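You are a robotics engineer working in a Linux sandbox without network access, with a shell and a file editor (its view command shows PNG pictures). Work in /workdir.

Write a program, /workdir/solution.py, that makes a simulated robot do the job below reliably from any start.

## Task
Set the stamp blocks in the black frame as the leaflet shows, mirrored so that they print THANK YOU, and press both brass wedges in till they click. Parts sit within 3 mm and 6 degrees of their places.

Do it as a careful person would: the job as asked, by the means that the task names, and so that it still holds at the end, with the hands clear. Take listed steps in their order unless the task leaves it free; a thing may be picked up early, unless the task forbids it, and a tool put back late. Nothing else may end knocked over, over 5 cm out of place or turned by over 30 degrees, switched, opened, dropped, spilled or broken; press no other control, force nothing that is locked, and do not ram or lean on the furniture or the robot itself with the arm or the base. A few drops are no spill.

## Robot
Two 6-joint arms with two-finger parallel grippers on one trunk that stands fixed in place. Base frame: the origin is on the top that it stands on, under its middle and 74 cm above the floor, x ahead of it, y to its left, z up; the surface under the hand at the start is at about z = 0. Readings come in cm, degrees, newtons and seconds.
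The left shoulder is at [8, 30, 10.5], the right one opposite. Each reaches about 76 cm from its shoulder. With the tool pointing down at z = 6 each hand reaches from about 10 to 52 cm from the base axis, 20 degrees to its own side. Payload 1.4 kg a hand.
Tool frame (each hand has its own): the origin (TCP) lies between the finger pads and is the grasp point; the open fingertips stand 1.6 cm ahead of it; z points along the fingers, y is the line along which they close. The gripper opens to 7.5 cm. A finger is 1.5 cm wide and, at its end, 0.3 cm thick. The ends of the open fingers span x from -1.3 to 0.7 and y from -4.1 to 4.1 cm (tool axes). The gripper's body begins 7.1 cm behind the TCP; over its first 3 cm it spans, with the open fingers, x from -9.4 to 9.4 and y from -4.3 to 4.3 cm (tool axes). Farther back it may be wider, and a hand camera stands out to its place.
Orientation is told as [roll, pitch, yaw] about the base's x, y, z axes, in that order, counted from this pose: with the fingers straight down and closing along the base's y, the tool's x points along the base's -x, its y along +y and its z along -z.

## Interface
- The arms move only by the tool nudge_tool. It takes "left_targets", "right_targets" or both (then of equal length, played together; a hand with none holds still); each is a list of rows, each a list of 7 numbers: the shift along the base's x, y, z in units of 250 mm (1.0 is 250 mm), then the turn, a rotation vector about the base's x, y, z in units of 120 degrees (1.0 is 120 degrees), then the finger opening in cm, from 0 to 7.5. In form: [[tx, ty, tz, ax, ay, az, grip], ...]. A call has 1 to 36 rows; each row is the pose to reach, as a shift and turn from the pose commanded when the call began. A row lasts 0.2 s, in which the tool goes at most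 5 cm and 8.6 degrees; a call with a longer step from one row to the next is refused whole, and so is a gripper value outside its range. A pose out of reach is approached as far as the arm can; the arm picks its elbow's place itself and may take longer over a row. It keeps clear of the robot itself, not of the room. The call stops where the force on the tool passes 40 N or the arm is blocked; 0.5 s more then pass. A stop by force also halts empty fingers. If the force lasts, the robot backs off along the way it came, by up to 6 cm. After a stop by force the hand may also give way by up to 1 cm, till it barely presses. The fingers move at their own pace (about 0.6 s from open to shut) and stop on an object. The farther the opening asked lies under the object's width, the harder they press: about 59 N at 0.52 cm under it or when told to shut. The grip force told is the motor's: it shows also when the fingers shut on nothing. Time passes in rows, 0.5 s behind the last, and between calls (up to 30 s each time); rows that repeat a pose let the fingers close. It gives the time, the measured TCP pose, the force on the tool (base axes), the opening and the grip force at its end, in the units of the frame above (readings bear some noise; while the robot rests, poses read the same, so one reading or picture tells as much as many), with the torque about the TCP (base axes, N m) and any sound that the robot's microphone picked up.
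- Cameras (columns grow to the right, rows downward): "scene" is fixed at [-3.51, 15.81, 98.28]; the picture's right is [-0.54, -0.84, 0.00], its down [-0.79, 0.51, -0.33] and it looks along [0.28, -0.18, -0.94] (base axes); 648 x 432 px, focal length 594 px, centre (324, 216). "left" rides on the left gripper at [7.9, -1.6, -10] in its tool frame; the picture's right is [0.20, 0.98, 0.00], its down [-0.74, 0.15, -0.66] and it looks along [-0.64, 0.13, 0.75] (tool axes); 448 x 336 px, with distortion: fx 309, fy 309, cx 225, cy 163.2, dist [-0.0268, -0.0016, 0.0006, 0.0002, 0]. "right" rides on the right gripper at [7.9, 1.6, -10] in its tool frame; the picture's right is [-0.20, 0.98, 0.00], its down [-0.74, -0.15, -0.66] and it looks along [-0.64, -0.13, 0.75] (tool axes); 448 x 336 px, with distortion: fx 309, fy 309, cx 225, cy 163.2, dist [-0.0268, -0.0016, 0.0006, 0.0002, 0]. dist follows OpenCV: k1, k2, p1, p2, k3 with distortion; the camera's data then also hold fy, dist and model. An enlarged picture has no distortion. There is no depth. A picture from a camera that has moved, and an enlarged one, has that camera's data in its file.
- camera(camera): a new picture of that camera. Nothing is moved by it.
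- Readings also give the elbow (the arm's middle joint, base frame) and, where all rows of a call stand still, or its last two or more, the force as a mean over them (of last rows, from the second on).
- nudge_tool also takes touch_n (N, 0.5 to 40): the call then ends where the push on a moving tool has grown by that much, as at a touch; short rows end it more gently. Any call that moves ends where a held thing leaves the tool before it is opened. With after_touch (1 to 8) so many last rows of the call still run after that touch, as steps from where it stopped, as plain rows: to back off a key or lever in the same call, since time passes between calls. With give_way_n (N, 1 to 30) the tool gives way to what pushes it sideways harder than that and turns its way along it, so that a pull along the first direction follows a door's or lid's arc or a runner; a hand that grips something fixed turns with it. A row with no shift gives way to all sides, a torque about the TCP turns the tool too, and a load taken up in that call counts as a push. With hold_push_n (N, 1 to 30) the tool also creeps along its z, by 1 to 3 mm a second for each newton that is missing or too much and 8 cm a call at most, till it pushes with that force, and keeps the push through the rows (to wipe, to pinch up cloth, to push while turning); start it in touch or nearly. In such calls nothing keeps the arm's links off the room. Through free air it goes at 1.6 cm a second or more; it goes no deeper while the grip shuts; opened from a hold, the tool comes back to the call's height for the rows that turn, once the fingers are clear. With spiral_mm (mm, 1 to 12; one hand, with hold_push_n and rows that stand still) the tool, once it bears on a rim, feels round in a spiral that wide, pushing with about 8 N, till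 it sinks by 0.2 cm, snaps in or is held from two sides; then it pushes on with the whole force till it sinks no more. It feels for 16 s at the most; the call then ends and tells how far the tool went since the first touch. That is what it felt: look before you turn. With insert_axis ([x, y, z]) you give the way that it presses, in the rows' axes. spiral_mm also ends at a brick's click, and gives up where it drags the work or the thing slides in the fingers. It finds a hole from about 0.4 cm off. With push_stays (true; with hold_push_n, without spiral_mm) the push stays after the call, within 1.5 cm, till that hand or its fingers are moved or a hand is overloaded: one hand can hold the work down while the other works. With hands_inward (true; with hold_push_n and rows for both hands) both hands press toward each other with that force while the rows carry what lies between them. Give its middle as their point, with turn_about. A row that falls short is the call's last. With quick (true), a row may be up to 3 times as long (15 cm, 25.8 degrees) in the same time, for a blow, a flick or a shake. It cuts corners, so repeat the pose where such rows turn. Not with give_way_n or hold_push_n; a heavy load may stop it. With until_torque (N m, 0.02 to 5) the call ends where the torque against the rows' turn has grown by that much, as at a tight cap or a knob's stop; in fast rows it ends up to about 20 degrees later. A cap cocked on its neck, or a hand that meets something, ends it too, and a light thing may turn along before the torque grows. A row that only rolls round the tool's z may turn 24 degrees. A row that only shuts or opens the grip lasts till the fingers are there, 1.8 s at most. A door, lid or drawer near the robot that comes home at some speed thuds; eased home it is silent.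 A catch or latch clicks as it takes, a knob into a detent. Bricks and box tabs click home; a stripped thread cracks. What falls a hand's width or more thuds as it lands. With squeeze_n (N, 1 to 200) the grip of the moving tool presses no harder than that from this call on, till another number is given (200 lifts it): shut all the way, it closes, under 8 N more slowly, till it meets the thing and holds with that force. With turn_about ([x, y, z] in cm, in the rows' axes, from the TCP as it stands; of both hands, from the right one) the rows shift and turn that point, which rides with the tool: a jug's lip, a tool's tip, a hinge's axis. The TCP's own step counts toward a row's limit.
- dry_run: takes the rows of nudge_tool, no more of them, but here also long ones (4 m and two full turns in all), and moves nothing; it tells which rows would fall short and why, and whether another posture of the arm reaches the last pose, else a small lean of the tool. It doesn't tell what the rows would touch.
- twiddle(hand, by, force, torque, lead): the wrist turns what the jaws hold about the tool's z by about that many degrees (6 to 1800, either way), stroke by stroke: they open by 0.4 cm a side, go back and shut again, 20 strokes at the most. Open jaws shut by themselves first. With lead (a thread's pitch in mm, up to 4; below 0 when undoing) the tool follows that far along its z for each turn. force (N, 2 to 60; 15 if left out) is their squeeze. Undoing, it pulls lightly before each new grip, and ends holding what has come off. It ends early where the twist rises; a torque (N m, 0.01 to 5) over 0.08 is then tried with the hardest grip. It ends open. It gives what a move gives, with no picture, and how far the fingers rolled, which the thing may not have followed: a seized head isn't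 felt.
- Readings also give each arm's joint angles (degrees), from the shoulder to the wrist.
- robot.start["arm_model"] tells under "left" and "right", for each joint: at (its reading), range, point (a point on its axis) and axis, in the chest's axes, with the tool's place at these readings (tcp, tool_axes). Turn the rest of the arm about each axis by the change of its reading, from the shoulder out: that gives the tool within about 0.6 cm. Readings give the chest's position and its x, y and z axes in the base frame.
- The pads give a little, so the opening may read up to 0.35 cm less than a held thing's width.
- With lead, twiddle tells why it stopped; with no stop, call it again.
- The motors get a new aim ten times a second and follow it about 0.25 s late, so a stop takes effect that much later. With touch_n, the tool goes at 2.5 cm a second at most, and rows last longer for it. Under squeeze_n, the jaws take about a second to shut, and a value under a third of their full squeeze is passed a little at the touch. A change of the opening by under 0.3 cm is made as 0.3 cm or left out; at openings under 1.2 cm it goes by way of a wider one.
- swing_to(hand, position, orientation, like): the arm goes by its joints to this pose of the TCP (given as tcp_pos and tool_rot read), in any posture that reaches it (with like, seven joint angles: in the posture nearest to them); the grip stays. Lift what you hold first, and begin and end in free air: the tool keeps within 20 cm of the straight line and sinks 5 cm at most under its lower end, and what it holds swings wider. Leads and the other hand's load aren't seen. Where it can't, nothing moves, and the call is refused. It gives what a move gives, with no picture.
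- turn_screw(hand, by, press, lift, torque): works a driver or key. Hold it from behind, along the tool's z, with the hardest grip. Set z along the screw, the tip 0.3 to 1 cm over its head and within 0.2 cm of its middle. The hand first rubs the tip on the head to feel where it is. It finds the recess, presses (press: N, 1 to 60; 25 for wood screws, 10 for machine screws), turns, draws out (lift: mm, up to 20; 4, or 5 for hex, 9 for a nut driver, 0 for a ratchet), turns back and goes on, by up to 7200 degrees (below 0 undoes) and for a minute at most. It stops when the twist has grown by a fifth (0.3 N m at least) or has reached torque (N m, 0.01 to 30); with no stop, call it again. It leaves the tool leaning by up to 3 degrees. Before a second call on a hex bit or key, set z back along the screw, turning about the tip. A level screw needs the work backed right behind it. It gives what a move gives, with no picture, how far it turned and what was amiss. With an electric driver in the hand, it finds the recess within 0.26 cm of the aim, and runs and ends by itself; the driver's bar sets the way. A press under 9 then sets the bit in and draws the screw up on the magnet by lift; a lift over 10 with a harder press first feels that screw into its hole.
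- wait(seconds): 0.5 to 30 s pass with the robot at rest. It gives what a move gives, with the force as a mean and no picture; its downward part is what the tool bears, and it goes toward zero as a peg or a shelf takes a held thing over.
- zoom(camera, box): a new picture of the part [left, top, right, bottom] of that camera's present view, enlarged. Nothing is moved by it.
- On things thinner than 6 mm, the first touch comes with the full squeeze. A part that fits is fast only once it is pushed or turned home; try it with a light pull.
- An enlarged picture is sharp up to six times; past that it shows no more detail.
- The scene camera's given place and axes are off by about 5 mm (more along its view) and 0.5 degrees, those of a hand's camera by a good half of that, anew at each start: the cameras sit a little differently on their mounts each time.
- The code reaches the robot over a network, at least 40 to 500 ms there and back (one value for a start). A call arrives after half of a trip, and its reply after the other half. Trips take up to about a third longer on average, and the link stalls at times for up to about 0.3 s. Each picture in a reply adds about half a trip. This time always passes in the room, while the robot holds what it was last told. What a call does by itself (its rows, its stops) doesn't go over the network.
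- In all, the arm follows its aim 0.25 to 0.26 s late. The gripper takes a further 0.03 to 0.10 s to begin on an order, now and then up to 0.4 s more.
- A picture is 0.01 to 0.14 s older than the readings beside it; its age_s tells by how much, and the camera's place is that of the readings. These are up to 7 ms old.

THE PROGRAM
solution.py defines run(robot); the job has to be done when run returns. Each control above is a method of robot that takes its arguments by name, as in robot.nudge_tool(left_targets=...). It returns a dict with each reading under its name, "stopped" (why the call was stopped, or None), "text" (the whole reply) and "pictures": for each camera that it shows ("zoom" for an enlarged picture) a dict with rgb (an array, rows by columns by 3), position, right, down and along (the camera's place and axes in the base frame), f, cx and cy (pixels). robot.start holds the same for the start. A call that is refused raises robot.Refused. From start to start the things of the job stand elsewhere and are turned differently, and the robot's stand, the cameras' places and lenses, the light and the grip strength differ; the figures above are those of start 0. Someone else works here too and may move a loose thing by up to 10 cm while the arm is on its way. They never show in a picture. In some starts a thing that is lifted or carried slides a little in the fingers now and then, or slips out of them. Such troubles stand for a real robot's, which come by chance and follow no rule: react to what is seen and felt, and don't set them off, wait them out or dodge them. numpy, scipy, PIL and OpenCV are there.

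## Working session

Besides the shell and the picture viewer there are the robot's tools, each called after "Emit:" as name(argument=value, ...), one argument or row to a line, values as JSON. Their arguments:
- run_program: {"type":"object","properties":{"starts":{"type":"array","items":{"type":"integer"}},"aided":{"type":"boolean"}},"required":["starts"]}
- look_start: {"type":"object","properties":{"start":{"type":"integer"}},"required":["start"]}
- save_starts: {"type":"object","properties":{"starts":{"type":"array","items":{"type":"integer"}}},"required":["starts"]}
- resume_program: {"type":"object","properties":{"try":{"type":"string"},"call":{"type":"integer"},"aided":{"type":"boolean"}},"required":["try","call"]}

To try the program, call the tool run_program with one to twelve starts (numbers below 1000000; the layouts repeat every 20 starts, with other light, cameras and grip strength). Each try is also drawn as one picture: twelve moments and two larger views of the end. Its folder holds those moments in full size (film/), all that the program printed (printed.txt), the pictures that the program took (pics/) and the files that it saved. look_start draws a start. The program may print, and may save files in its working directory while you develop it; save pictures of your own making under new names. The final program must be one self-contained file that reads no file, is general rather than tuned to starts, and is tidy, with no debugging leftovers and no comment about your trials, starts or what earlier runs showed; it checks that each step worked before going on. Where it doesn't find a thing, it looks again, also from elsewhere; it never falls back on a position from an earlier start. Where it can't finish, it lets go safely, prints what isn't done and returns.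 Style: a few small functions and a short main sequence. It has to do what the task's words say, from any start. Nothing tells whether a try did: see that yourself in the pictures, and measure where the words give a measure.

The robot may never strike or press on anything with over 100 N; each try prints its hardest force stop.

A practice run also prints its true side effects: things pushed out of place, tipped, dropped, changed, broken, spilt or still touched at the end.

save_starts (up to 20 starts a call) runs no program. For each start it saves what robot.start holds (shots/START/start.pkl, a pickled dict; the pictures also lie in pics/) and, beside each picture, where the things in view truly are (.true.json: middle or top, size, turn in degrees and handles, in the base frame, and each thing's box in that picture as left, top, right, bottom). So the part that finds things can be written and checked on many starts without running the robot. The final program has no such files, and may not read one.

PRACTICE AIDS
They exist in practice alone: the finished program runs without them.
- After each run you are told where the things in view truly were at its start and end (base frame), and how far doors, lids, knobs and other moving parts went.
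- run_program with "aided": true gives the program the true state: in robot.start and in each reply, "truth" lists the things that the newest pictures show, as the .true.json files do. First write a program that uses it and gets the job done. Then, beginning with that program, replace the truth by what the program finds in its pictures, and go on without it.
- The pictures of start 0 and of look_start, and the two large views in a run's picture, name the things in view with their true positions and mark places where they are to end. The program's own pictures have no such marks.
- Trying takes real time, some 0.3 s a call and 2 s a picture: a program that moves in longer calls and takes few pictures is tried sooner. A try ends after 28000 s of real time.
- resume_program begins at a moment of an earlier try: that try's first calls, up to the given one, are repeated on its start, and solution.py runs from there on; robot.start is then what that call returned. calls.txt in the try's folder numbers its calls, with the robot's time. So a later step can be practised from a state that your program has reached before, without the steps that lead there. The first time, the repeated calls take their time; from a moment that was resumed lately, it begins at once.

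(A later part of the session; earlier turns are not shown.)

```bash
cd /workdir && cat dev/src/d_parts.py
```

```text
# ---------------------------------------------------------------- shapes and their edges

class Shape:
    """Short pieces of a thing's rounded edges, from rows of (start, end, one face's normal, the other's)."""

    def __init__(self, half, radius, edges):
        self.half, self.radius = np.array(half), radius
        self.corners = lattice(*[(-1, 1)] * 3) * self.half
        pieces = []
        for start, end, first, second in edges:
            length = norm(end - start) - .3
            count = max(0, int(np.ceil(length / .55)))
            tangent, inward = unit(end - start), -(first + second) / (1 + first @ second)
            pieces += [(start + tangent * (.15 + length * (k + .5) / count) + radius * inward,
                        tangent * length / count / 2, first, second) for k in range(count)]
        self.middles, self.halves, self.first, self.second = np.swapaxes(pieces, 0, 1)

    def edges(self, frames, eye):
        """Middles, half lengths and weights of the pieces as this eye sees them; hidden ones weigh nothing."""
        toward = unit(carried(inv(frames), eye[None]) - self.middles)
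        facing = np.stack([(toward * self.first).sum(-1), (toward * self.second).sum(-1)])
        ridge, rim = unit(self.first + self.second), unit(np.cross(self.halves, toward))
        outward = np.where(facing.min(0)[..., None] > 0, ridge, rim * np.sign((rim * ridge).sum(-1, keepdims=True)))
        weights = np.where(facing.min(0) > 0, (facing.min(0) * 3).clip(0, .6), facing.max(0) > 0)
        return (carried(frames, self.middles + self.radius * outward), self.halves @ np.swapaxes(frames[..., :3, :3], -1, -2),
                weights * norm(np.cross(self.halves, toward), axis=-1))


def loop(points, normal):
    """The edges round a face whose corners are given counterclockwise."""
    return [(start, end, normal, unit(np.cross(end - start, normal))) for start, end in zip(points, np.roll(points, -1, 0))]


def rectangle(x, y, z, half_x, half_y):
    return np.array([(x + half_x * a, y + half_y * b, z) for a, b in ((1, 1), (-1, 1), (-1, -1), (1, -1))])


def prism(side, half_y):
    """The edges of a solid with this outline in x and z."""
    outline = np.array([(x, 0, z) for x, z in side])
    front, back = loop(outline - half_y * Y, -Y), loop(outline[::-1] + half_y * Y, Y)
    ribs = [(edge[0], edge[0] + 2 * half_y * Y, edge[3], before[3]) for edge, before in zip(front, front[-1:] + front)]
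    return front + back + ribs


CHANNEL, CHANNEL_Y = np.array([4.75, 1.065]), (2.15, -2.15)
BLOCK = Shape((.8, 1, 1.2), .09, prism([(.8, -1.2), (.8, 1.2), (-.8, 1.2), (-.8, -1.2)], 1))
WEDGE = Shape((.65, .99, 1.15), .05,
              prism([(.5, -1.15), (.65, -.99), (.65, 1.15), (-.65, 1.15), (-.65, -.48), (-.32, -1.15)], .99))
FRAME = Shape((6.27, 4.77, 1), .05, prism([(6.27, -1), (6.27, 1), (-6.27, 1), (-6.27, -1)], 4.77)
              + [edge for y in CHANNEL_Y for outline in (rectangle(0, y, 1, *CHANNEL)[::-1], rectangle(5.5, y, 1.13, .35, .7))
                 for edge in loop(outline, Z)])
FLIPS = np.array([turn(X, 0), turn(Z, 180), turn(X, 180), turn(Y, 180)])
RIM = 80
RESTS = np.array([turn(X, 0), turn(Y, 90), turn(X, 90)])


def edge_steps(view, points, halves, reach):
    """How sharply the picture changes across edge pieces, from 0 to 1, at offsets up to reach."""
    pixels = view.pixels(points)
    along = view.pixels(points + halves) - pixels
    normals = unit(along) @ [[0, 1], [-1, 0]]
    scale = view.focal / norm(points - view.eye, axis=1).mean()
    offsets = np.arange(-int(reach * scale + 10), int(reach * scale + 11))
    spots = pixels[:, None, None] + normals[:, None, None] * offsets[:, None, None] + along[:, None, None] * np.linspace(-1, 1, 13)[:, None]
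    slopes = ndimage.gaussian_filter1d(sample(view.tones, spots).mean(2), 1.3, axis=1, order=1)
    steps = norm(slopes - ndimage.median_filter(slopes, (1, 17, 1), mode='mirror'), axis=-1)
    steps *= (1 - sample(view.on_mat, spots[:, :, 6])) * sample(view.free, spots).min(2)
    return normals, offsets / scale, steps / (steps + 3 * np.median(steps) + .004)


def fit(view, shape, start, spread, reach=.25, hiders=()):
    """The pose near start, within its covariance, that lays the shape's edges on the picture's.

    Also gives how far the picture bears it out (above zero if at all), and its share that is in view.
    """
    found, firmness = start, inv(spread)
    for window in np.geomspace(reach, .035, 6):
        points, halves, weights = shape.edges(found, view.eye)
        shown = (weights > 0) & view.shows(points + halves) & view.shows(points - halves) & ~hidden(points, view.eye, hiders)
        share = weights[shown].sum() / weights.sum()
        if shown.sum() < 6:
            return start, -1, share
        points, halves, weights = points[shown], halves[shown], weights[shown]
        normals, offsets, steps = edge_steps(view, points, halves, 2 * window)
        peaks = (steps[:, 1:-1] >= steps[:, :-2]) & (steps[:, 1:-1] > steps[:, 2:])
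        merits = peaks * steps[:, 1:-1] * np.exp(-(offsets[1:-1] / (window + .02)) ** 2 / 2)
        rows, best = np.arange(len(points)), merits.argmax(1)
        before, peak, after = (steps[rows, best + k] for k in range(3))
        errors = offsets[best + 1] + (offsets[1] - offsets[0]) * (after - before) / 2 / np.maximum(2 * peak - before - after, 1e-6)
        pulls = unit(np.cross(halves, points - view.eye))
        pulls *= np.sign(((view.pixels(points + .01 * pulls) - view.pixels(points)) * normals).sum(1))[:, None]
        slopes = np.c_[pulls, np.radians(np.cross(points - found[:3, 3], pulls))]
        trust, step = weights * merits.max(1) ** 2 / .015 ** 2, np.zeros(6)
        for _ in range(3):
            robust = trust / (1 + ((errors - slopes @ step) / (window / 2)) ** 2)
            step = np.linalg.solve(slopes.T * robust @ slopes + firmness, slopes.T @ (robust * errors) - firmness @ between(start, found))
        found = stepped(found, step)
    return found, weights @ (merits.max(1) - .5), share


def hidden(points, eye, boxes):
    """Which points lie behind one of the boxes, or nearly so."""
    out = np.zeros(len(points), bool)
    for frame, half in boxes:
        start, ends = carried(inv(frame), eye[None]), carried(inv(frame), points)
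        cuts = (np.array([-1, 1])[:, None, None] * half - start) / (ends - start + 1e-9)
        out |= cuts.min(0).max(1) < cuts.max(0).min(1).clip(None, .995)
    return out


def edge_maps(view, scale):
    """For twelve directions, how well each pixel of the picture, shrunk by scale, fits an edge."""
    shrunk = [cv2.resize(image, None, fx=scale, fy=scale, interpolation=cv2.INTER_AREA)
              for image in (view.tones, view.on_mat, view.free * np.float32(1))]
    sharp = cv2.GaussianBlur(shrunk[0], (0, 0), .6) - .7 * cv2.GaussianBlur(shrunk[0], (0, 0), 3)
    gx, gy = (cv2.Sobel(sharp, cv2.CV_32F, *order) / 8 for order in ((1, 0), (0, 1)))
    xx, xy, yy = ((a * b).sum(-1) for a, b in ((gx, gx), (gx, gy), (gy, gy)))
    size, angle = np.sqrt(xx + yy), np.arctan2(2 * xy, xx - yy) / 2
    free = cv2.erode(shrunk[2], np.ones((3, 3))) > .9
    size = size / (size + 2 * np.median(size) + .006) * (1 - shrunk[1]) * free
    maps = np.array([(size * (np.cos(angle - way) ** 12 - .1) - .15) * free
                     for way in np.radians(np.arange(0, 180, 15, dtype=np.float32))])
    maps = ndimage.gaussian_filter(ndimage.maximum_filter(maps, (1, 2, 2)), (0, .6, .6))
    return np.pad(maps, ((0, 0), (RIM, RIM), (RIM, RIM)))


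def guesses(view, maps, scale, shape, turns, place, reach):
    """The three best poses, by the picture's edges, within reach of a place and turned as one of turns."""
    span = int(reach * scale * view.focal / norm(place - view.eye))
    frames = pose(place) @ turns
    points, halves, weights = shape.edges(frames, view.eye)
    pixels = view.pixels(points)
    along = view.pixels(points + halves) - pixels
    ways = np.round(np.degrees(np.arctan2(along[..., 0], -along[..., 1])) / 15).astype(int) % 12
    corners = np.clip(np.round(pixels * scale).astype(int) + RIM - span, 0, np.array(maps.shape[:0:-1]) - 2 * span - 1)
    windows = np.lib.stride_tricks.sliding_window_view(maps, (2 * span + 1,) * 2, (1, 2))
    scores = np.array([np.tensordot(w[w > 0], windows[way[w > 0], at[w > 0, 1], at[w > 0, 0]], 1)
                       for w, way, at in zip(weights, ways, corners)])
    merits, out = scores.max((1, 2)), []
    for _ in range(3):
        best = merits.argmax()
        shift = (np.unravel_index(scores[best].argmax(), scores.shape[1:])[::-1] - np.array(span)) / scale
        out.append((merits[best], pose(view.ground(view.pixels(place) + shift, place[2]), turns[best, :3, :3])))
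        merits[np.abs(np.einsum('ij,nik->njk', turns[best, :3, :3], turns[:, :3, :3])).diagonal(0, 1, 2).min(1) > .95] = -99
    return out


# ---------------------------------------------------------------- the parts

ROWS = (('K', 'N', 'A', 'H', 'T', 'wedge'), ('flower', 'U', 'O', 'Y', 'heart', 'wedge'))
STROKES = {  # as they print, in tenths of a millimetre
    'K': [(-52, 77, -52, -77), (45, 77, -40, -10), (48, -77, -12, 5)],
    'N': [(-52, -77, -52, 77, -46, 77, 46, -77, 52, -77, 52, 77)],
    'A': [(-53, -77, 0, 77, 53, -77), (-30, -25, 30, -25)],
    'H': [(-50, 77, -50, -77), (50, 77, 50, -77), (-50, 3, 50, 3)],
    'T': [(-66, 66, 66, 66), (0, 66, 0, -77)],
    'U': [(-50, 77, -50, -25, -35, -55, 0, -65, 35, -55, 50, -25, 50, 77)],
    'O': [(0, 65, 30, 56, 49, 28, 53, 0, 49, -28, 30, -56, 0, -65, -30, -56, -49, -28, -53, 0, -49, 28, -30, 56, 0, 65)],
    'Y': [(-52, 77, 0, -8, 52, 77), (0, -8, 0, -77)],
    'flower': [(50, 0, 22, 13, 25, 46, 0, 26, -25, 46, -22, 13, -50, 0, -22, -13, -25, -46, 0, -26, 25, -46, 22, -13, 50, 0)],
    'heart': [(0, -42, -50, 25, -32, 47, 0, 25, 32, 47, 50, 25, 0, -42), (-28, 28, 0, -8, 28, 28)]}
NAMES = list(STROKES)
LABELLED = np.array([len(name) == 1 for name in NAMES])


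def draw_signs():
    sheets = np.zeros((len(NAMES), 201, 201), np.float32)
    for sheet, strokes in zip(sheets, STROKES.values()):
        cv2.polylines(sheet, [np.int32(stroke).reshape(-1, 2) + 100 for stroke in strokes], False, 1, 28)
    sheets[:, np.abs(np.arange(201) - 100) > 77] = sheets[:, :, np.abs(np.arange(201) - 100) > 66] = 0
    return ndimage.gaussian_filter(sheets, (0, 4, 4))


SIGNS = draw_signs()


def sign_match(view, face, raised, hiders):
    """How much better each sign explains a face (x and y as the sign prints) than bare wood does.

    It is either the raised sign on a block's top or the small flat one on its side.
    """
    scale, relief, contrast, play = (1, .2, .85, .05) if raised else (.4, 0, .6, .3)
    spots = lattice(np.linspace(-.7, .7, 29), np.linspace(-.9, .9, 37)) * (1 if raised else 1.2)
    points = carried(face, np.c_[spots * scale, 0 * spots[:, 0]])
    toward = unit(carried(inv(face), view.eye[None])[0])
    shown = view.shows(points) & ~hidden(points + .1 * face[:3, 2], view.eye, hiders)
    if toward[2] < .18 or shown.mean() < .4:
        return np.zeros(len(NAMES))
    shifts = lattice((-.06, 0, .06), np.arange(-play, .13, .06), [0]) @ face[:3, :3].T
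    grey = sample(view.grey, view.pixels(points[shown] + shifts[:, None]))
    dark = ((np.percentile(grey, 80, axis=1, keepdims=True) - grey) / contrast).clip(0, 1.1)
    pixels = ((spots[shown] + np.linspace(0, relief, 5)[:, None, None] * toward[:2] / toward[2]) * 100 + 100).clip(0, 200).astype(int)
    expected = SIGNS[:, pixels[..., 1], pixels[..., 0]].max(1)
    expected -= expected.mean(1, keepdims=True)
    gains = (2 * dark @ expected.T / shown.sum() - expected.var(1)).max(0)
    return gains * 10 * shown.mean() * min(1, 3 * (toward[2] - .15))


class Part:
    """A block or a wedge, with the evidence for each way of flipping it (rows) and for each name."""

    def __init__(self, shape, frame):
        self.shape, self.pose, self.seated = shape, frame, False
        self.evidence = np.zeros((4, len(NAMES) if shape is BLOCK else 1))
        self.seen_from = np.zeros((0, 3))

    @property
    def place(self):
        return self.pose[:3, 3]

    @property
    def name(self):
        """Its name, or None while that is in doubt."""
        if self.shape is WEDGE:
            return 'wedge'
        names = self.evidence.max(0)
        return NAMES[names.argmax()] if np.diff(np.sort(names)[-2:])[0] > .35 else None

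    @property
    def twins(self):
        """The flips that make no difference."""
        return FLIPS[:2 if self.name == 'flower' else 1]

    @property
    def sure(self):
        """Whether its name and the way it faces are beyond doubt."""
        ways = self.evidence.max(1)
        return self.name is not None and ways[0] - ways[len(self.twins):].max() > (.3 if self.shape is BLOCK else .5)

    def novelty(self, eyes):
        """How much a look from each of these points might add, from 0 to 1."""
        toward = unit(carried(inv(self.pose), eyes))
        telling = np.abs(toward[:, 1]).clip(0, .5) + np.abs(toward[:, 2]).clip(0, .5)
        return telling * norm(toward[:, None] - self.seen_from, axis=2).min(1, initial=1)

    def seen_at(self, view, found, hiders):
        """Takes a new pose, which may be flipped, and adds what the picture tells of signs or bevels."""
        turns = norm(between(self.pose, found @ FLIPS)[:, 3:], axis=1)
        found = found @ FLIPS[turns.argmin()]
        self.evidence *= turns.min() < 35
        self.evidence += [self.match(view, frame, hiders) for frame in found @ FLIPS]
        best = self.evidence.max(1).argmax()
        self.pose, self.evidence = found @ FLIPS[best], self.evidence[np.arange(4) ^ best]
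        self.seen_from = np.r_[self.seen_from, unit(carried(inv(found), view.eye[None]))] @ FLIPS[best, :3, :3]

    def shows_sign(self, view, frame, hiders):
        """How well a picture shows the part's own sign at this pose."""
        return self.match(view, frame, hiders)[self.evidence[0].argmax()] if self.shape is BLOCK and self.sure else 0

    def match(self, view, frame, hiders):
        if self.shape is WEDGE:
            return [fit(view, WEDGE, frame, np.diag([.1, .1, .1, 1, 1, 1]) ** 2, .1, hiders)[1]]
        return (sign_match(view, frame @ pose(1.2 * Z, np.diag([-1, 1, 1])), True, hiders)
                + sign_match(view, frame @ pose([0, -1, .585]) @ turn(X, 90), False, hiders) * LABELLED)


def resting_turns(room, place):
    """The ways a part may rest there: on each face, and near the mat's rim or the frame also leaning on these."""
    level = (turn(Z, np.arange(0, 180, 10))[:, None] @ RESTS).reshape(-1, 4, 4)
    local, leans = carried(inv(room.mat), place[None])[0, :2], [pose()]
    for axis in np.flatnonzero((np.abs(np.abs(local) - MAT[:2] - .6) < 2) & (np.abs(local) < MAT[:2] + 2.6).all()):
        leans += list(turn(np.cross(Z, room.mat[:3, axis]) * np.sign(local[axis]), [13, 26]))
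    if room.at_frame(place):
        leans += [turn(axis, angle) for axis in room.frame[:3, :2].T for angle in (-40, -20, 20, 40)]
    return (np.array(leans)[:, None] @ level).reshape(-1, 4, 4)


def unrest(room, shape, frame):
    """How far a part at this pose would be sunk into what is under it, or be off its support."""
    points = carried(frame, lattice(*[(-1, -.5, 0, .5, 1)] * 3) * (shape.half - .15))
    sunk = (room.height(points) - points[:, 2]).max()
    corners = carried(frame, shape.corners)
    feet = corners[corners[:, 2] < corners[:, 2].min() + .15]
    afloat = feet[:, 2].min() - room.height(feet.mean(0) + lattice(*[(-.15, .15)] * 2, [0])).max()
    return max(0, sunk, afloat - .15)


def settled(view, room, shape, found, hiders):
    """Fits a part again, now resting on what lies under it."""
    axes = found[:3, :3]
    up = axes[:, np.abs(axes[2]).argmax()] * np.sign(axes[2, np.abs(axes[2]).argmax()])
    level = up[2] > np.cos(np.radians(6))
    if level:
        found = stepped(found, np.r_[0, 0, 0, np.degrees(np.cross(up, Z))])
    floors = np.r_[0, MAT[2] + (np.arange(0, 3.7, .2) if room.at_frame(found[:3, 3]) else 0)]
    rests = [pose(view.ground(view.pixels(found[:3, 3]), floor + np.abs(found[2, :3]) @ shape.half), found[:3, :3]) for floor in floors]
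    found = min(rests, key=lambda rest: apart(found, rest) + 4 * unrest(room, shape, rest))
    return fit(view, shape, found, np.diag([1, 1, .03] + [.3 if level else 4] * 2 + [10]) ** 2, .12, hiders)


def materials(view, frame, shape):
    """The shares of brass, of glare and of anything warm inside a shape's outline."""
    points = carried(frame, lattice(*[np.linspace(-.75, .75, 5)] * 3) * shape.half)
    red, green, blue = sample(view.shade, view.pixels(points[view.shows(points)])).T
    glare = (green > 5.25) & (red - green < .1)
    return np.sum([2 * green - red - blue > .3, glare, (red - blue > .29) | glare], 1) / max(len(red), 1)


def merit(view, shape, found, support, hiders):
    """How likely a fitted part is, by its edges, its colour, its sign and its leaning."""
    brass, glare, warm = materials(view, found, shape)
    signs = [Part(BLOCK, found).match(view, frame, hiders).max() for frame in found @ FLIPS] if shape is BLOCK else []
    leaning = np.abs(found[2, :3]).max() < np.cos(np.radians(6))
    colour = 1.2 * min(1, brass + .8 * glare) - .25 if shape is WEDGE else -brass
    return support + .45 * max(signs + [0]) + colour - .4 * leaning - 4 * max(0, .4 - warm)


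def find_part(view, room, place, hiders, known=None):
    """The likeliest part near a place, as (merit, share in view, shape, pose); a known one's pose is favoured."""
    scale = min(1, 18 * norm(place - view.eye) / view.focal)
    maps, turns, results = edge_maps(view, scale), resting_turns(room, place), []
    starts = [] if known is None else [(known.shape, known.pose)]
    for shape in (BLOCK, WEDGE):
        for _, guess in guesses(view, maps, scale, shape, turns, place, 1.3):
            brass, glare, _ = materials(view, guess, shape)
            if brass < .6 if shape is BLOCK else brass + glare > .1:
                starts += [(shape, start) for start in guess @ FLIPS[:4 if shape is WEDGE else 1]]
    for shape, start in starts:
        found = fit(view, shape, start, np.diag([1, 1, 1, 8, 8, 8]) ** 2, .25, hiders)[0]
        found, support, share = settled(view, room, shape, found, hiders)
        favour = 0 if known is None else .4 * (shape is known.shape) + .3 * (start is known.pose and apart(start, found) < .6)
        results.append((merit(view, shape, found, support, hiders) - unrest(room, shape, found) + favour, share, shape, found))
    return max(results, key=lambda result: result[0], default=(0, 0, BLOCK, pose(place)))


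def spots(view, room):
    """Places in a wide picture where a part seems to lie that isn't known yet."""
    maps, (_, warm, plain) = edge_maps(view, 1), view.colours()
    near_warm = cv2.dilate(warm.astype(np.uint8), np.ones((5, 5)))
    lines = ndimage.gaussian_filter((maps[:, RIM:-RIM, RIM:-RIM] - .1).clip(0) * near_warm, (0, 10, 10), truncate=2.5)
    corners = lines.sum(0) - np.abs(np.tensordot(np.exp(2j * np.pi * np.arange(12) / 12), lines, 1))
    peaks = np.argwhere((corners == ndimage.maximum_filter(corners, 21)) & (corners > .2))[:, ::-1]
    for low, high in zip(view.ground(peaks, 1.4), view.ground(peaks, 3)):
        fallen = room.lost_at is not None and room.at_frame(high)
        place = high if fallen and room.height(high[None])[0] > MAT[2] else low
        around = view.pixels(carried(pose(place) @ turn(Z, np.arange(0, 360, 15)), 2.8 * X[None]))
        printed = sample(np.float32(plain), around).sum() > .65 * sample(view.free, around).sum() and not fallen
        if (norm(place - view.eye) > 40 or printed or not room.on_table(place)
                or hidden(place[None], view.eye, [(part.pose, part.shape.half + .5) for part in room.parts])):
            continue
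        turns = resting_turns(room, place)
        score, guess = max((guesses(view, maps, 1, shape, turns, place, 1.3)[0] for shape in (BLOCK, WEDGE)), key=lambda entry: entry[0])
        if score > 1.2 and materials(view, guess, BLOCK)[2] > .3:
            yield guess[:3, 3]
```

```bash
cd /workdir && cat dev/src/c_view.py dev/src/e_room.py
```

```text
# ---------------------------------------------------------------- pictures

MAT = np.array([24, 12, .6])
GRID = np.array([22, 10])


class View:
    """A picture, with its camera's pose and lens, and what in it is hidden by the fingers."""

    def __init__(self, picture):
        self.rgb = picture['rgb']
        self.focal, self.centre = picture['f'], np.array([picture['cx'], picture['cy']])
        axes = np.stack([picture[name] for name in ('right', 'down', 'along')], 1)
        self.pose = pose(picture['position'], Rotation.from_matrix(axes).as_matrix())
        self.size = np.array(self.rgb.shape[1::-1])
        self.free = np.ones(self.rgb.shape[:2], np.uint8)
        self.shade = np.log(self.rgb.astype(np.float32) + 10)
        self.tones = self.shade @ np.float32([[.4, .7, .7], [.4, 0, -.7], [.2, -.7, 0]])
        self.grey = cv2.GaussianBlur(self.tones[..., 0], (0, 0), 1)
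        self.warmth = cv2.GaussianBlur(self.shade[..., 0] - self.shade[..., 2], (0, 0), 1.2)
        self.on_mat = cv2.erode((self.warmth < -.22).astype(np.float32), np.ones((5, 5)))

    @property
    def eye(self):
        return self.pose[:3, 3]

    def pixels(self, points):
        local = (points - self.eye) @ self.pose[:3, :3]
        return local[..., :2] / np.maximum(local[..., 2:], .1) * self.focal + self.centre

    def rays(self, pixels):
        return np.concatenate([(pixels - self.centre) / self.focal, np.ones(pixels.shape[:-1] + (1,))], -1)

    def ground(self, pixels, height):
        rays = self.rays(pixels) @ self.pose[:3, :3].T
        return self.eye + rays * (height - self.eye[2]) / np.minimum(rays[..., 2:], -1e-3)

    def shows(self, points):
        return sample(self.free, self.pixels(points)) > 0

    def colours(self):
        """Masks of the mat's blue, of wood and brass, and of what has no colour."""
        mat, warm = self.warmth < -.22, self.warmth > .29
        return [mask & (self.free > 0) for mask in (mat, warm, ~mat & ~warm)]


def sample(image, pixels):
    """The image's values at these pixels; zero outside."""
    flat = np.clip(pixels, -9, 9999).reshape(-1, 2).astype(np.float32)
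    padded = np.concatenate([flat, np.zeros((-len(flat) % 512 + 512, 2), np.float32)]).reshape(-1, 512, 2)
    values = cv2.remap(image, padded, None, cv2.INTER_LINEAR)
    return values.reshape((-1,) + image.shape[2:])[:len(flat)].reshape(pixels.shape[:-1] + image.shape[2:])


def find_pattern(votes, pattern, middle, reach, turns):
    """The level pose near middle at which a pattern of (x, y, half x, half y, weight) gathers most votes."""
    step, best = .25, (-np.inf, None)
    xs, ys = (np.arange(-side, side + .01, step) for side in reach)
    for angle in turns:
        frame = middle @ turn(Z, angle)
        points = carried(frame, lattice(xs, ys, [0]))
        above = votes(points).reshape(len(xs), len(ys)).astype(np.float32)
        score = sum(weight * ndimage.shift(cv2.boxFilter(above, -1, (int(2 * hy / step) | 1, int(2 * hx / step) | 1),
                                                         normalize=False, borderType=cv2.BORDER_CONSTANT),
                                           (-x / step, -y / step), order=0) for x, y, hx, hy, weight in pattern)
        if score.max() > best[0]:
            best = score.max(), pose(points[score.argmax()], frame[:3, :3])
    return best[1]


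def find_mat(view):
    """The pose of the mat's upper face, with x along its long side, to the robot's right."""
    blue, warm, _ = view.colours()
    image = blue.astype(np.float32) - warm
    pattern = [(0, 0, *MAT[:2], 2), (0, 0, *MAT[:2] + 2, -1)]
    found = pose([28, 0, MAT[2]]) @ turn(Z, -90)
    for reach, turns in (((50, 32), np.arange(-40, 41, 4)), ((30, 18), np.arange(-3, 3.1, .5))):
        found = find_pattern(lambda points: sample(image, view.pixels(points)), pattern, found, reach, turns)
    return found


def grid_marks(view):
    """Rays to points on the mat's light lines, the planes through those lines, and their strength."""
    grey, inside = view.shade[..., :2].mean(-1), view.on_mat * view.free > 0
    gx, gy, gxx, gxy, gyy = (ndimage.gaussian_filter(grey, 1.1, order=order, truncate=5)
                             for order in ((0, 1), (1, 0), (0, 2), (1, 1), (2, 0)))
    ridge = np.maximum(-gxx - gyy, 0) * inside
    angle = np.arctan2(*(cv2.GaussianBlur(term * ridge, (0, 0), 1.5) for term in (-2 * gxy, gyy - gxx))) / 2
    nx, ny = np.cos(angle), np.sin(angle)
    strength = -(gxx * nx * nx + 2 * gxy * nx * ny + gyy * ny * ny)
    offset = (gx * nx + gy * ny) / np.maximum(strength, 1e-6)
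    on = inside & (strength > .006) & (np.abs(offset) < .55) & (np.abs(gxx + gyy + strength) < .3 * strength)
    rays = view.rays(np.argwhere(on)[:, ::-1] + np.c_[nx[on], ny[on]] * offset[on][:, None])
    return rays, unit(np.cross(rays, np.c_[-ny[on], nx[on], 0 * nx[on]])), strength[on]


def square_up(camera, planes, weights):
    """Turns the camera till the lines run along the mat's axes; tells which axis each line crosses."""
    start = camera
    for scale in (.15, .1, .06, .05, .05, .05):
        normals = planes @ camera[:3, :3].T
        runs = np.abs(normals[:, :2]).argmin(1)
        errors, slopes = (normals * np.eye(3)[runs]).sum(1), np.cross(normals, np.eye(3)[runs])
        trust, hold = weights / (1 + (errors / scale) ** 2) ** 2, .01 * weights.sum()
        step = np.linalg.solve(slopes.T * trust @ slopes + hold * np.eye(3),
                               -slopes.T @ (trust * errors) - hold * np.radians(between(start, camera)[3:]))
        camera = stepped(camera, np.r_[0, 0, 0, np.degrees(step)])
    return camera, np.eye(3)[1 - runs], np.abs(errors) < .15


def fit_grid(camera, rays, across, weights):
    """Moves the camera till the marks lie on whole centimetres, from a good patch outward."""
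    flat = rays @ camera[:3, :3].T
    flat = flat / -flat[:, 2:]
    apart = norm(flat - flat[::len(flat) // 40, None], axis=2) * camera[2, 3]
    apart = apart[((apart < 3) * weights @ across[:, :2]).min(1).argmax()]
    heights = camera[2, 3] + np.arange(-3, 3, .1)
    waves = np.exp(2j * np.pi * heights[:, None] * (flat * across).sum(1) - (apart / 3) ** 2) * weights @ across[:, :2]
    best = np.abs(waves).sum(1).argmax()
    shift = (.5 - np.angle(waves[best]) / 2 / np.pi - camera[:2, 3]) % 1 - .5
    camera = pose([*camera[:2, 3] + shift, heights[best]], camera[:3, :3])
    for scale, reach in zip((.25, .15, .15, .15, .15, .15, .15, .12, .1, .07, .05, .04, .04),
                            (3, 3, 4, 5.5, 7, 9, 12, 16, 25, 99, 99, 99, 99)):
        ways = rays @ camera[:3, :3].T
        depths = camera[2, 3] / -ways[:, 2]
        marks = camera[:3, 3] + ways * depths[:, None]
        errors = ((marks * across).sum(1) + .5) % 1 - .5
        pulls = across - Z * (ways * across).sum(1, keepdims=True) / ways[:, 2:]
        slopes = np.c_[pulls, np.radians(np.cross(marks - camera[:3, 3], pulls))]
        trust = weights * (apart < reach) / (depths * norm(pulls, axis=1) * (1 + (errors / scale) ** 2)) ** 2
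        firmness = slopes.T * trust @ slopes + 5e-6 * (trust.sum() + 1e-9) * np.eye(6)
        camera = stepped(camera, -np.linalg.solve(firmness, slopes.T @ (trust * errors)))
    good = np.abs(errors) < .06
    return camera, marks, good, inv(firmness) * trust.sum() * .0025 ** 2


def locate_camera(view, mat, doubt):
    """The camera's pose and its covariance by the mat's grid, or None where that isn't clear."""
    expected = inv(mat) @ view.pose
    rays, planes, strength = grid_marks(view)
    steep = (unit(rays) @ view.pose[2, :3]).clip(None, 0) ** 2 * view.focal / expected[2, 3] > 6
    if steep.sum() < 300:
        return None
    rays, strength = rays[steep], strength[steep]
    camera, across, straight = square_up(expected, planes[steep], strength.clip(0, .04))
    if straight.sum() < 250:
        return None
    rays, across, strength = rays[straight], across[straight], strength[straight]
    camera, marks, good, spread = fit_grid(camera, rays, across, strength.clip(0, .04))
    if good.mean() < .7:
        return None

    # Which line is which follows from the bold fifth lines, the mat's rim and the expected pose.
    marks, across = marks[good], across[good]
    boldness = np.log(strength[good] * norm(marks - camera[:3, 3], axis=1))
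    blue, warm = ((view.rays(np.argwhere(mask[::5, ::5])[:, ::-1] * 5.0) @ camera[:3, :3].T) for mask in view.colours()[:2])
    blue, warm = (camera[:2, 3] + (ways[:, :2] * camera[2, 3] / -ways[:, 2:])[ways[:, 2] < -.4] for ways in (blue, warm))
    shifts = lattice(np.arange(-5, 6), np.arange(-5, 6))[:, None]
    bold = np.round(((marks[:, :2] + shifts + GRID) * across[:, :2]).sum(-1)) % 5 == 0
    strays = ((np.abs(blue + shifts) > MAT[:2] + .2).any(-1).sum(1) + (np.abs(warm + shifts) < MAT[:2] - .2).all(-1).sum(1) / 3
              + (np.abs(marks[:, :2] + shifts) > GRID + .2).any(-1).sum(1) / 3)
    cameras = mat @ pose(shifts[:, 0] @ np.eye(3)[:2]) @ camera
    off = between(view.pose, cameras)[:, :2]
    score = (150 * (bold * (boldness - boldness.mean())).mean(1) - strays / 8
             - 5 * np.log(1 + (off @ inv(doubt[:2, :2] + .02 * np.eye(2)) * off).sum(1) / 8))
    if np.diff(np.sort(score)[-2:])[0] < 4:
        return None
    axes = np.kron(np.eye(2), mat[:3, :3])
    return cameras[score.argmax()], axes @ spread @ axes.T + np.diag([.015] * 3 + [.05] * 3) ** 2


# ---------------------------------------------------------------- what is in the way

LEAFLET_LEAN = 34
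TIP = 1.6
WALLS = ([(-.5 * Z, (6.27, 4.77, .5)), (0 * Z, (6.27, 1.085, 1))]
         + [(3.99 * way * Y, (6.27, .78, 1)) for way in (1, -1)] + [(5.51 * way * X, (.76, 4.77, 1)) for way in (1, -1)])


def finger_balls():
    balls = [(-9.2, 1.8, -5.4, .3)]
    for z in (1.42, .95, .4, -.3, -1.2, -2.4, -4.2):
        radius = np.interp(z, (-5.5, -1, 0, TIP), (1.5, .55, .37, .16))
        back = np.interp(z, (-5.2, TIP), (-9.4, -.55)) + 1.6 * radius
        balls += [(x, radius + .04 * (TIP - z), z, radius) for x in np.linspace(back, .7 - radius, 3)]
    return np.array(balls)


FINGER = finger_balls()
PALM = np.array([(x, y, -7.7, 1.9) for x in (-8.2, -4.4, -.7) for y in (-3.2, 0, 3.2)]
                + [(-4.4, 0, -11.5, 3.7), (-4.4, 0, -17, 4.4), (4, -.8, -11.7, 2), (8.6, -1.5, -11.5, 2)])
FOREARM_BALLS = np.array([(0, 0, 0, 4.5), (0, 0, -7, 4), (0, 0, -14, 4)])
UPPER_ARM_CORE, FOOT_CORE = (pose(14.2 * Z), (.2, .25, 15)), (pose(3.75 * Z), (1.5, 8.3, 0))


def box_gap(points, frame, half):
    beyond = np.abs((points - frame[:3, 3]) @ frame[:3, :3]) - half
    return norm(beyond.clip(0), axis=-1) + beyond.max(-1).clip(None, 0)


def clearance(tools, balls, boxes, most):
    """The least gap between the balls at each tool pose and any box, up to most."""
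    centres, radii = carried(tools, balls[:, :3]), balls[:, 3]
    gaps = np.full(tools.shape[:-2], float(most))
    middles, reach = centres.mean(-2), (norm(balls[:, :3] - balls[:, :3].mean(0), axis=1) + radii).max()
    for frame, half in boxes:
        near = box_gap(middles, frame, half) < reach + gaps
        gaps[near] = np.minimum(gaps[near], (box_gap(centres[near], frame, half) - radii).min(-1))
    return gaps


def hand_gaps(tools, side, opening, boxes, most):
    """The same for both fingers and the rest of the left (1) or right (-1) hand."""
    fingers = [clearance(tools @ pose(np.multiply.outer(opening / 2 * way, Y)), FINGER * [1, way, 1, 1], boxes, most) for way in (1, -1)]
    return np.min(fingers + [clearance(tools, PALM * [1, side, 1, 1], boxes, most)], 0)


class Room:
    """What is known of the table: the mat, the frame, the leaflet and the parts."""

    def __init__(self, mat):
        self.mat, self.frame, self.leaflet = mat, None, None
        self.parts, self.views = [], []
        self.busy, self.lost_at, self.clicks = None, None, 0

    def boxes(self, arm, but=None):
        """Everything that this arm has to keep off, as poses and half sizes."""
        sides = [(pose([30, 60 * arm.side, 0]), (60, 5, 90))]
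        trunk = [(pose(), (3.8, 5, 90)), (pose(), (6, 6, 3))]
        other_arm = [(pose([18, -36 * arm.side, 0]), (20, 11, 50)), (pose([6, -30 * arm.side, 0]), (6, 8.5, 20))]
        foot, width = (self.mat @ pose([0, MAT[1], -MAT[2]]), 60) if self.leaflet is None else (self.leaflet, 23)
        leaflet = [(foot @ turn(X, -LEAFLET_LEAN) @ pose([0, 4, 14]), (width, 5, 19))]
        parts = [(part.pose, part.shape.half) for part in self.parts if part is not but]
        return self.ground() + sides + trunk + other_arm + leaflet + parts

    def ground(self):
        """The table, the mat, and the frame's floor and walls as boxes."""
        walls = [] if self.frame is None else [(self.frame @ pose(place), half) for place, half in WALLS]
        return [(pose(-9 * Z), (99, 99, 9)), (self.mat @ pose(-MAT[2] * Z), MAT)] + walls

    def solids(self, but=None):
        """The parts and the frame as boxes."""
        frame = [] if self.frame is None or but is FRAME else [(self.frame, FRAME.half)]
        return frame + [(part.pose, part.shape.half) for part in self.parts if part is not but]

    def forget(self, part, within=0):
        """Leaves a part, and loose ones within so many centimetres of it, to be found anew."""
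        self.parts = [other for other in self.parts if other.seated or norm(other.place - part.place) > within]
        self.lost_at = part.place

    def colours(self, points):
        """How blue, how warm and how colourless the pictures so far show these points."""
        total = sum(sample(np.dstack(view.colours()).astype(np.float32), view.pixels(points)) for view in self.views)
        return total / (total.sum(-1, keepdims=True) + .1)

    def find_frame(self):
        """The frame's middle, with x along the rows toward the brass marks."""
        top = MAT[2] + 2 * FRAME.half[2]
        pattern = [(0, 0, *FRAME.half[:2], 2), (0, 0, *FRAME.half[:2] + 2, -1)]
        found = self.mat @ pose((top - MAT[2]) * Z)
        for reach, turns in (((22, 22), np.arange(-90, 90, 6)), ((10, 9), np.arange(-4, 4.1))):
            found = find_pattern(lambda points: self.colours(points) @ [-1, -1, 1], pattern, found, reach, turns)
        ways = found @ FLIPS[:2] @ pose(-FRAME.half[2] * Z)
        marks = self.colours(carried(ways, lattice((5.2, 5.5, 5.8), CHANNEL_Y, [1])))[..., 1].sum(1)
        self.move_frame(ways[marks.argmax() if self.frame is None else apart(ways, self.frame).argmin()])
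        self.parts = [part for part in self.parts if part.seated or box_gap(part.place, self.frame, FRAME.half) > 0]

    def move_frame(self, frame):
        for part in self.parts:
            part.pose = frame @ inv(self.frame) @ part.pose if part.seated else part.pose
        self.frame = frame

    def find_leaflet(self):
        """The middle of the leaflet's foot, with x along it."""
        pattern = [(0, 3, 21, 3, 1), (0, -2, 21, 2, -1), (24, 1, 3, 2, -1), (-24, 1, 3, 2, -1)]
        self.leaflet = find_pattern(lambda points: self.colours(points) @ [-1, -1, 1], pattern,
                                    self.mat @ pose([0, MAT[1] + 7, -MAT[2]]), (50, 20), np.arange(-30, 31, 2))

    def on_table(self, place):
        """Whether a part may lie there, rather than be one of those drawn on the leaflet."""
        along, behind, _ = (99, 0, 0) if self.leaflet is None else carried(inv(self.leaflet), place[None])[0]
        return place[0] < 56 and (abs(along) > 24 or behind < -.5)

    def height(self, points):
        """Of the table, the mat, the frame or the seated parts under these points."""
        boxes = self.ground() + [(part.pose, part.shape.half) for part in self.parts if part.seated]
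        return np.max([(np.abs(carried(inv(frame), points)[..., :2]) < half[:2]).all(-1) * (frame[2, 3] + half[2])
                       for frame, half in boxes], 0)

    def at_frame(self, place):
        return self.frame is not None and box_gap(place, self.frame, FRAME.half) < 1.6
```

```bash
cd /workdir && cat dev/dbg.py | head -150; ls runs/019_start13 | head -30; ls runs/019_start13 | wc -l
```

```text
# development logging only: wraps the solution's functions (exec'd into its namespace)
import time as _t, pickle as _p, functools as _f, traceback as _tb
np.set_printoptions(precision=2, suppress=True, linewidth=220)
_S = dict(t=0, depth=0, truth=None, W=None, n=0, room=None, zooms=[], calls=0)
def _log(*a):
    with open('dbg.txt', 'a') as f: print('%4d %5.0f' % (_S['calls'], _S['t']), ' ' * _S['depth'], *a, file=f)
class _Robot:
    def __init__(s, r): s.r = r; s.start = r.start; s.Refused = r.Refused
    def __getattr__(s, n):
        def call(**k):
            x = getattr(s.r, n)(**k); _S['t'] = x.get('time_s', _S['t']); _S['calls'] += 1
            if x.get('truth') is not None and x.get('pictures'): _S['truth'] = x['truth']
            if x.get('stopped'): _log('STOPPED', x['stopped'])
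            if n == 'nudge_tool':
                _S['reply'] = x
                for line in x['text'].splitlines():
                    if line and not line.startswith(('left_', 'right_', 'chest', 'time_s', 'left joints', 'right joints', 'truth', 'stopped', 'stops so far')): _log('TEXT', line[:300])
            return x
        return call
def _true(frame, name=('block', 'wedge')):
    if not _S['truth'] or _S['W'] is None: return ''
    T = [t for t in _S['truth'] if any(n in t['name'] for n in name)]
    if not T: return 'no truth'
    P = carried(_S['W'], np.array([t['centre'] for t in T], float)); i = norm(P - frame[:3, 3], axis=1).argmin(); t = T[i]
    F = inv(_S['W']) @ frame; c = F[:3, 3] + (.1 * F[:3, 2] if 'wedge' not in t['name'] else 0)
    return 'err %s yaw %.0f/%s tilt %.0f/%s' % (c - t['centre'], np.degrees(np.arctan2(F[1, 0], F[0, 0])), t['yaw'], np.degrees(np.arccos(F[2, 2].clip(-1, 1))), t['tilt'])
def _save(view, items, tag):
    im = view.rgb.copy()
    for shape, T in items:
        p, h, w = shape.edges(T, view.eye)
        for a, b in zip(view.pixels((p - h * .5)[w > 0]), view.pixels((p + h * .5)[w > 0])):
            cv2.line(im, tuple(int(x) for x in (a * 16).clip(-1e5, 1e5)), tuple(int(x) for x in (b * 16).clip(-1e5, 1e5)), (255, 0, 0), 1, cv2.LINE_AA, 4)
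    im[cv2.morphologyEx(view.free, cv2.MORPH_GRADIENT, np.ones((2, 2))) > 0] = (0, 160, 0)
    cv2.putText(im, '%d %s' % (_S['calls'], tag), (4, 16), 0, .5, (255, 255, 255), 1)
    cv2.imwrite('d%04d_%s.jpg' % (_S['calls'], tag.split()[0]), im[..., ::-1])
def _keep(kind, view, **k):
    with open('views.pkl', 'ab') as f:
        _p.dump(dict(kind=kind, call=_S['calls'], f=view.focal, c=view.centre, pose=view.pose, free=np.packbits(view.free), truth=_S['truth'], W=_S['W'],
                     png=cv2.imencode('.png', view.rgb)[1], **k), f)
def _wrap(owner, name, before=None, after=None):
    g = globals(); fn = getattr(owner, name) if owner else g.get(name)
    if fn is None: return
    @_f.wraps(fn)
    def w(*a, **k):
        if before: before(*a, **k); _S['depth'] += 1
        try: r = fn(*a, **k)
        except Trouble as e:
            if not getattr(e, 'told', 0): e.told = 1; _log('TROUBLE in', name, e)
            raise
        finally:
            if before: _S['depth'] -= 1
        if after: after(r, *a, **k)
        return r
    setattr(owner, name, w) if owner else g.__setitem__(name, w)
def _ln(T): return 'lean %.0f' % (np.degrees(np.arccos(-T[2, 2].clip(-1, 1))) * np.sign(-T[2, 0]))
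def _pt(p): return None if p is None else '%s%s %s up%s ev%s' % (p.name, '' if p.sure else '?', p.place, p.pose[2, :3].round(1), p.evidence.max(1))
def _a_pic(r, *a, **k): _S['view'] = r
_wrap(Arm, 'picture', None, _a_pic)
def _a_find(r, view, room, place, hiders, known=None):
    _S['found'] = r; _save(view, [(r[2], r[3])], 'm %.2f %.2f' % r[:2]); _keep('find', view, place=place, hiders=hiders, mat=room.mat, frame=room.frame, known=known and (known.shape is WEDGE, known.pose))
_wrap(None, 'find_part', None, _a_find)
_wrap(None, 'measure', None, lambda r, arm, place, known=None: _log('measure', 'known' if known else 'new', 'm %.2f sh %.2f' % _S['found'][:2], _pt(r) or place, _true(_S['found'][3])))
def _a_look(r, arm):
    d = np.trace(arm.calibration.doubt()[:3, :3]) ** .5
    if d > .5 or arm.doubts: _log('look', arm.name, 'doubt %.2f' % d, 'doubts', arm.doubts)
_wrap(Arm, 'look', None, _a_look)
for _n in ('survey', 'examine', 'put_down', 'clear_away', 'inspect'):
    _wrap(None, _n, lambda *a, _n=_n, **k: _log(_n, *[_pt(x) for x in a if isinstance(x, Part)]))
_wrap(None, 'keep_trying', lambda arms, step, slot: _log('====', step.__name__, slot.name, 'cpu %.0f' % _t.process_time()))
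_wrap(None, 'advance', lambda *a: _S.pop('slot', 0))
_wrap(None, 'take', lambda arms, part, slot: _log('take', _pt(part)), lambda r, *a: _log('taken', r.name, 'opening', r.opening))
_wrap(None, 'choose_grip', None, lambda r, arms, part, slot: _log('grip', r[0].name, _ln(r[1]), 'pad', carried(inv(part.pose) @ r[1], np.array([[.07, 0, 1.1]]))[0], 'axis', np.abs((inv(part.pose) @ r[1])[:3, 1]).argmax(), r[0].calibration.joints_for(r[1]).round()))
_wrap(None, 'choose_place', None, lambda r, arms, arm, slot: _log('place', 'slot' if r is None else (r[:3, 3], r[2, :3].round(), _ln(r @ inv(arm.hold)))))
def _b_seat(arms, arm, slot): _S['slot'] = slot; _log('insert', arm.name, _ln(slot.pose @ inv(arm.hold)))
_wrap(None, 'insert', _b_seat, lambda r, *a: _S.pop('slot', 0))
def _b_press(arms, slot): _S['slot'] = slot; _log('press')
_wrap(None, 'press', _b_press, lambda r, *a: _S.pop('slot', 0))
def _a_check(r, arm, part, slot):
    _log('check', r, slot.name, 'TRUE', _true(slot.pose)); _save(_S['view'], [(part.shape, part.pose)], 'check')
    _keep('check', _S['view'], expect=part.pose, hiders=arm.room.solids(part), wedge=part.shape is WEDGE, name=slot.name)
_wrap(None, 'sits', None, _a_check); _sits0 = sits
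def _b_load(arm): _S['hold'] = arm.hold
def _a_load(r, arm):
    _log('see_load', r, 'change', between(_S['hold'], arm.hold), _true(arm.tool @ arm.hold)); _save(_S['view'], [(arm.load.shape, arm.tool @ arm.hold)], 'load')
    _keep('load', _S['view'], tool=arm.tool, hold=_S['hold'], wedge=arm.load.shape is WEDGE, name=arm.load.name, opening=arm.opening)
_wrap(None, 'see_load', _b_load, _a_load)
def _b_frame(arms, arm): _S['frame'] = arm.room.frame
def _a_frame(r, arms, arm):
    view = _S['view']
    _log('frame', 'sup %.2f sh %.2f' % fit(view, FRAME, arm.room.frame, np.diag([.5, .5, .02, .1, .1, 3]) ** 2, .4, arm.room.solids(FRAME))[1:], between(_S['frame'], arm.room.frame)[[0, 1, 5]], _true(arm.room.frame, ('frame',))); _save(view, [(FRAME, arm.room.frame)], 'frame')
    _keep('frame', view, frame=_S['frame'], hiders=arm.room.solids(FRAME))
_wrap(None, 'measure_frame', _b_frame, _a_frame)
def _a_nudge(r, arm, commands, **k):
    if 'slot' in _S and (arm.retreat is not None or k):
        s = _S['slot'].pose; L = inv(s) @ (arm.load.pose if arm.load else arm.tool @ pose([.07, 0, TIP]))
        L = L @ FLIPS[1] if L[0, 0] < 0 else L
        _log('at' if arm.load else 'tip', between(pose(), L) if arm.load else L[:3, 3], 'F', (np.array(_S['reply'][arm.name + '_contact_force']) @ s[:3, :3]).round(1), len(commands), k or '')
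_wrap(Arm, 'nudge', None, _a_nudge)
def _b_reach(arm, tool, within): _S['c0'] = _S['calls']
def _a_reach(r, arm, tool, within):
    if within <= .12 and 'slot' not in _S: _log('reach', _S['calls'] - _S['c0'], between(arm.tool, tool))
_wrap(Arm, 'reach', _b_reach, _a_reach)
_run = run
def run(robot):
    r = _Robot(robot); tr = robot.start.get('truth')
    if tr:
        mc = [t for t in tr if t['name'] == 'craft mat'][0]['centre']
        _S['W'] = find_mat(View(robot.start['pictures']['scene'])) @ inv(pose([mc[0], mc[1], .6]) @ turn(Z, -90))
    try: _run(r)
    except Exception: _log(_tb.format_exc()); raise
    _log('end cpu %.0f' % _t.process_time())
calls.txt
d0006_m.jpg
d0007_m.jpg
d0008_m.jpg
d0013_m.jpg
d0014_m.jpg
d0015_m.jpg
d0016_m.jpg
d0019_m.jpg
d0020_m.jpg
d0023_m.jpg
d0026_m.jpg
d0027_m.jpg
d0030_m.jpg
d0031_m.jpg
d0034_m.jpg
d0037_m.jpg
d0038_m.jpg
d0039_m.jpg
d0040_m.jpg
d0045_m.jpg
d0051_m.jpg
d0060_m.jpg
d0065_m.jpg
d0066_m.jpg
d0069_m.jpg
d0070_m.jpg
d0073_m.jpg
d0074_m.jpg
d0075_m.jpg
118
```

```bash
cd /workdir && grep -n -E " O |'O'|=== |advance" runs/019_start13/dbg.txt | cut -c1-220 | head -80
```

```text
13:  26    40   measure known m 2.59 sh 0.75 O [23.79 12.34  1.8 ] up[0. 0. 1.] ev[4.15 3.65 0.   0.  ] err [-0.01  0.04  0.  ] yaw -10/-10.0 tilt 0/0
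34:  78   154  ==== advance K cpu 21
53: 100   203  ==== advance N cpu 22
87: 151   314  ==== advance A cpu 38
106: 173   366  ==== advance H cpu 40
126: 195   418  ==== advance T cpu 44
158: 238   516  ==== advance wedge cpu 50
195: 288   640  ==== lock wedge cpu 68
203: 296   656  ==== advance flower cpu 69
222: 315   703  ==== advance U cpu 71
242: 338   755  ==== advance O cpu 73
243: 338   755    examine O [23.79 12.34  1.8 ] up[0. 0. 1.] ev[4.15 3.65 0.   0.  ]
244: 338   755    take O [23.79 12.34  1.8 ] up[0. 0. 1.] ev[4.15 3.65 0.   0.  ]
246: 342   768     measure known m 3.16 sh 1.00 O [23.83 12.3   1.8 ] up[-0. -0.  1.] ev[6.2  5.71 0.   0.  ] err [ 0.03 -0.    0.  ] yaw 170/-10.0 tilt 0/0
260: 361   809    check True O TRUE err [ 0.02 -0.1   0.  ] yaw -90/90.0 tilt 0/0
261: 361   809  ==== advance Y cpu 76
292: 403   897  ==== advance heart cpu 83
323: 444   986  ==== advance wedge cpu 90
364: 493  1119  ==== lock wedge cpu 124
```

```bash
cd /workdir && sed -n 242,261p runs/019_start13/dbg.txt | cut -c1-220; ls runs/019_start13/d0026* runs/019_start13/d034* runs/019_start13/d036*; cd runs/019_start13 && python3 ../../dev/mont.py 3 1 d0026_m.jpg d0342_m.jpg d0361_check.jpg; ls pics | head -3; cat ../../dev/mont.py
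```

```text
 338   755  ==== advance O cpu 73
 338   755    examine O [23.79 12.34  1.8 ] up[0. 0. 1.] ev[4.15 3.65 0.   0.  ]
 338   755    take O [23.79 12.34  1.8 ] up[0. 0. 1.] ev[4.15 3.65 0.   0.  ]
 338   755     grip right lean 30 pad [0.48 0.   0.88] axis 1 [ 76.  40.  69.  66. -32. -88.]
 342   768     measure known m 3.16 sh 1.00 O [23.83 12.3   1.8 ] up[-0. -0.  1.] ev[6.2  5.71 0.   0.  ] err [ 0.03 -0.    0.  ] yaw 170/-10.0 tilt 0/0
 342   768     grip right lean 30 pad [0.48 0.   0.88] axis 1 [ 76.  40.  70.  65. -32. -87.]
 348   779     reach 4 [ 0.05  0.02 -0.07  0.12 -0.11 -0.08]
 350   783    taken right opening 1.88
 350   783    place slot
 350   783    insert right lean 30
 352   789     frame sup 1.50 sh 0.35 [ 0.01 -0.06  0.13] err [-0.02 -0.02  0.  ] yaw -90/-90.0 tilt 0/0
 353   789     see_load True change [ 0.02  0.12 -0.02  0.15  0.21  0.05] err [-0.03  0.03  0.  ] yaw -90/90.0 tilt 0/0
 354   794      at [ 0.35  0.26  3.01  7.68 -0.04 -0.18] F [-0.7  0.3 -0.1] 8 
 355   796      at [ 0.45  0.39  1.6   8.28 -0.06  0.18] F [-0.6 -0.2  0.6] 3 
 356   801     at [ 0.67 -0.03 -0.06 -0.22 -0.31  0.15] F [ 0.9 -1.4  0.6] 22 
 357   804     at [-0.09  0.01 -0.03 -0.45  0.19 -0.15] F [ 2.8  0.6 -0.4] 6 
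 358   805     at [ 0.07  0.   -0.03 -0.7  -0.15 -0.22] F [-0.5  0.8  2.6] 3 
 359   807     tip [0.33 0.14 0.44] F [-0.1  1.1  1.3] 1 
 361   809    check True O TRUE err [ 0.02 -0.1   0.  ] yaw -90/90.0 tilt 0/0
 361   809  ==== advance Y cpu 76
runs/019_start13/d0026_m.jpg
runs/019_start13/d0342_m.jpg
runs/019_start13/d0361_check.jpg
runs/019_start13/d0364_m.jpg
000_left.json
000_left.png
000_right.json
import sys
from PIL import Image
def mont(files, cols, out, scale=1.0):
    ims=[Image.open(f).convert('RGB') for f in files]
    ims=[i.resize((int(i.width*scale),int(i.height*scale)),Image.LANCZOS) for i in ims]
    w=max(i.width for i in ims); h=max(i.height for i in ims)
    W=Image.new('RGB',(w*cols,h*((len(ims)+cols-1)//cols)))
    for k,im in enumerate(ims): W.paste(im,((k%cols)*w,(k//cols)*h))
    W.save(out)
if __name__=='__main__':
    mont(sys.argv[3:],int(sys.argv[1]),'/workdir/pics/m.png',float(sys.argv[2]))
```

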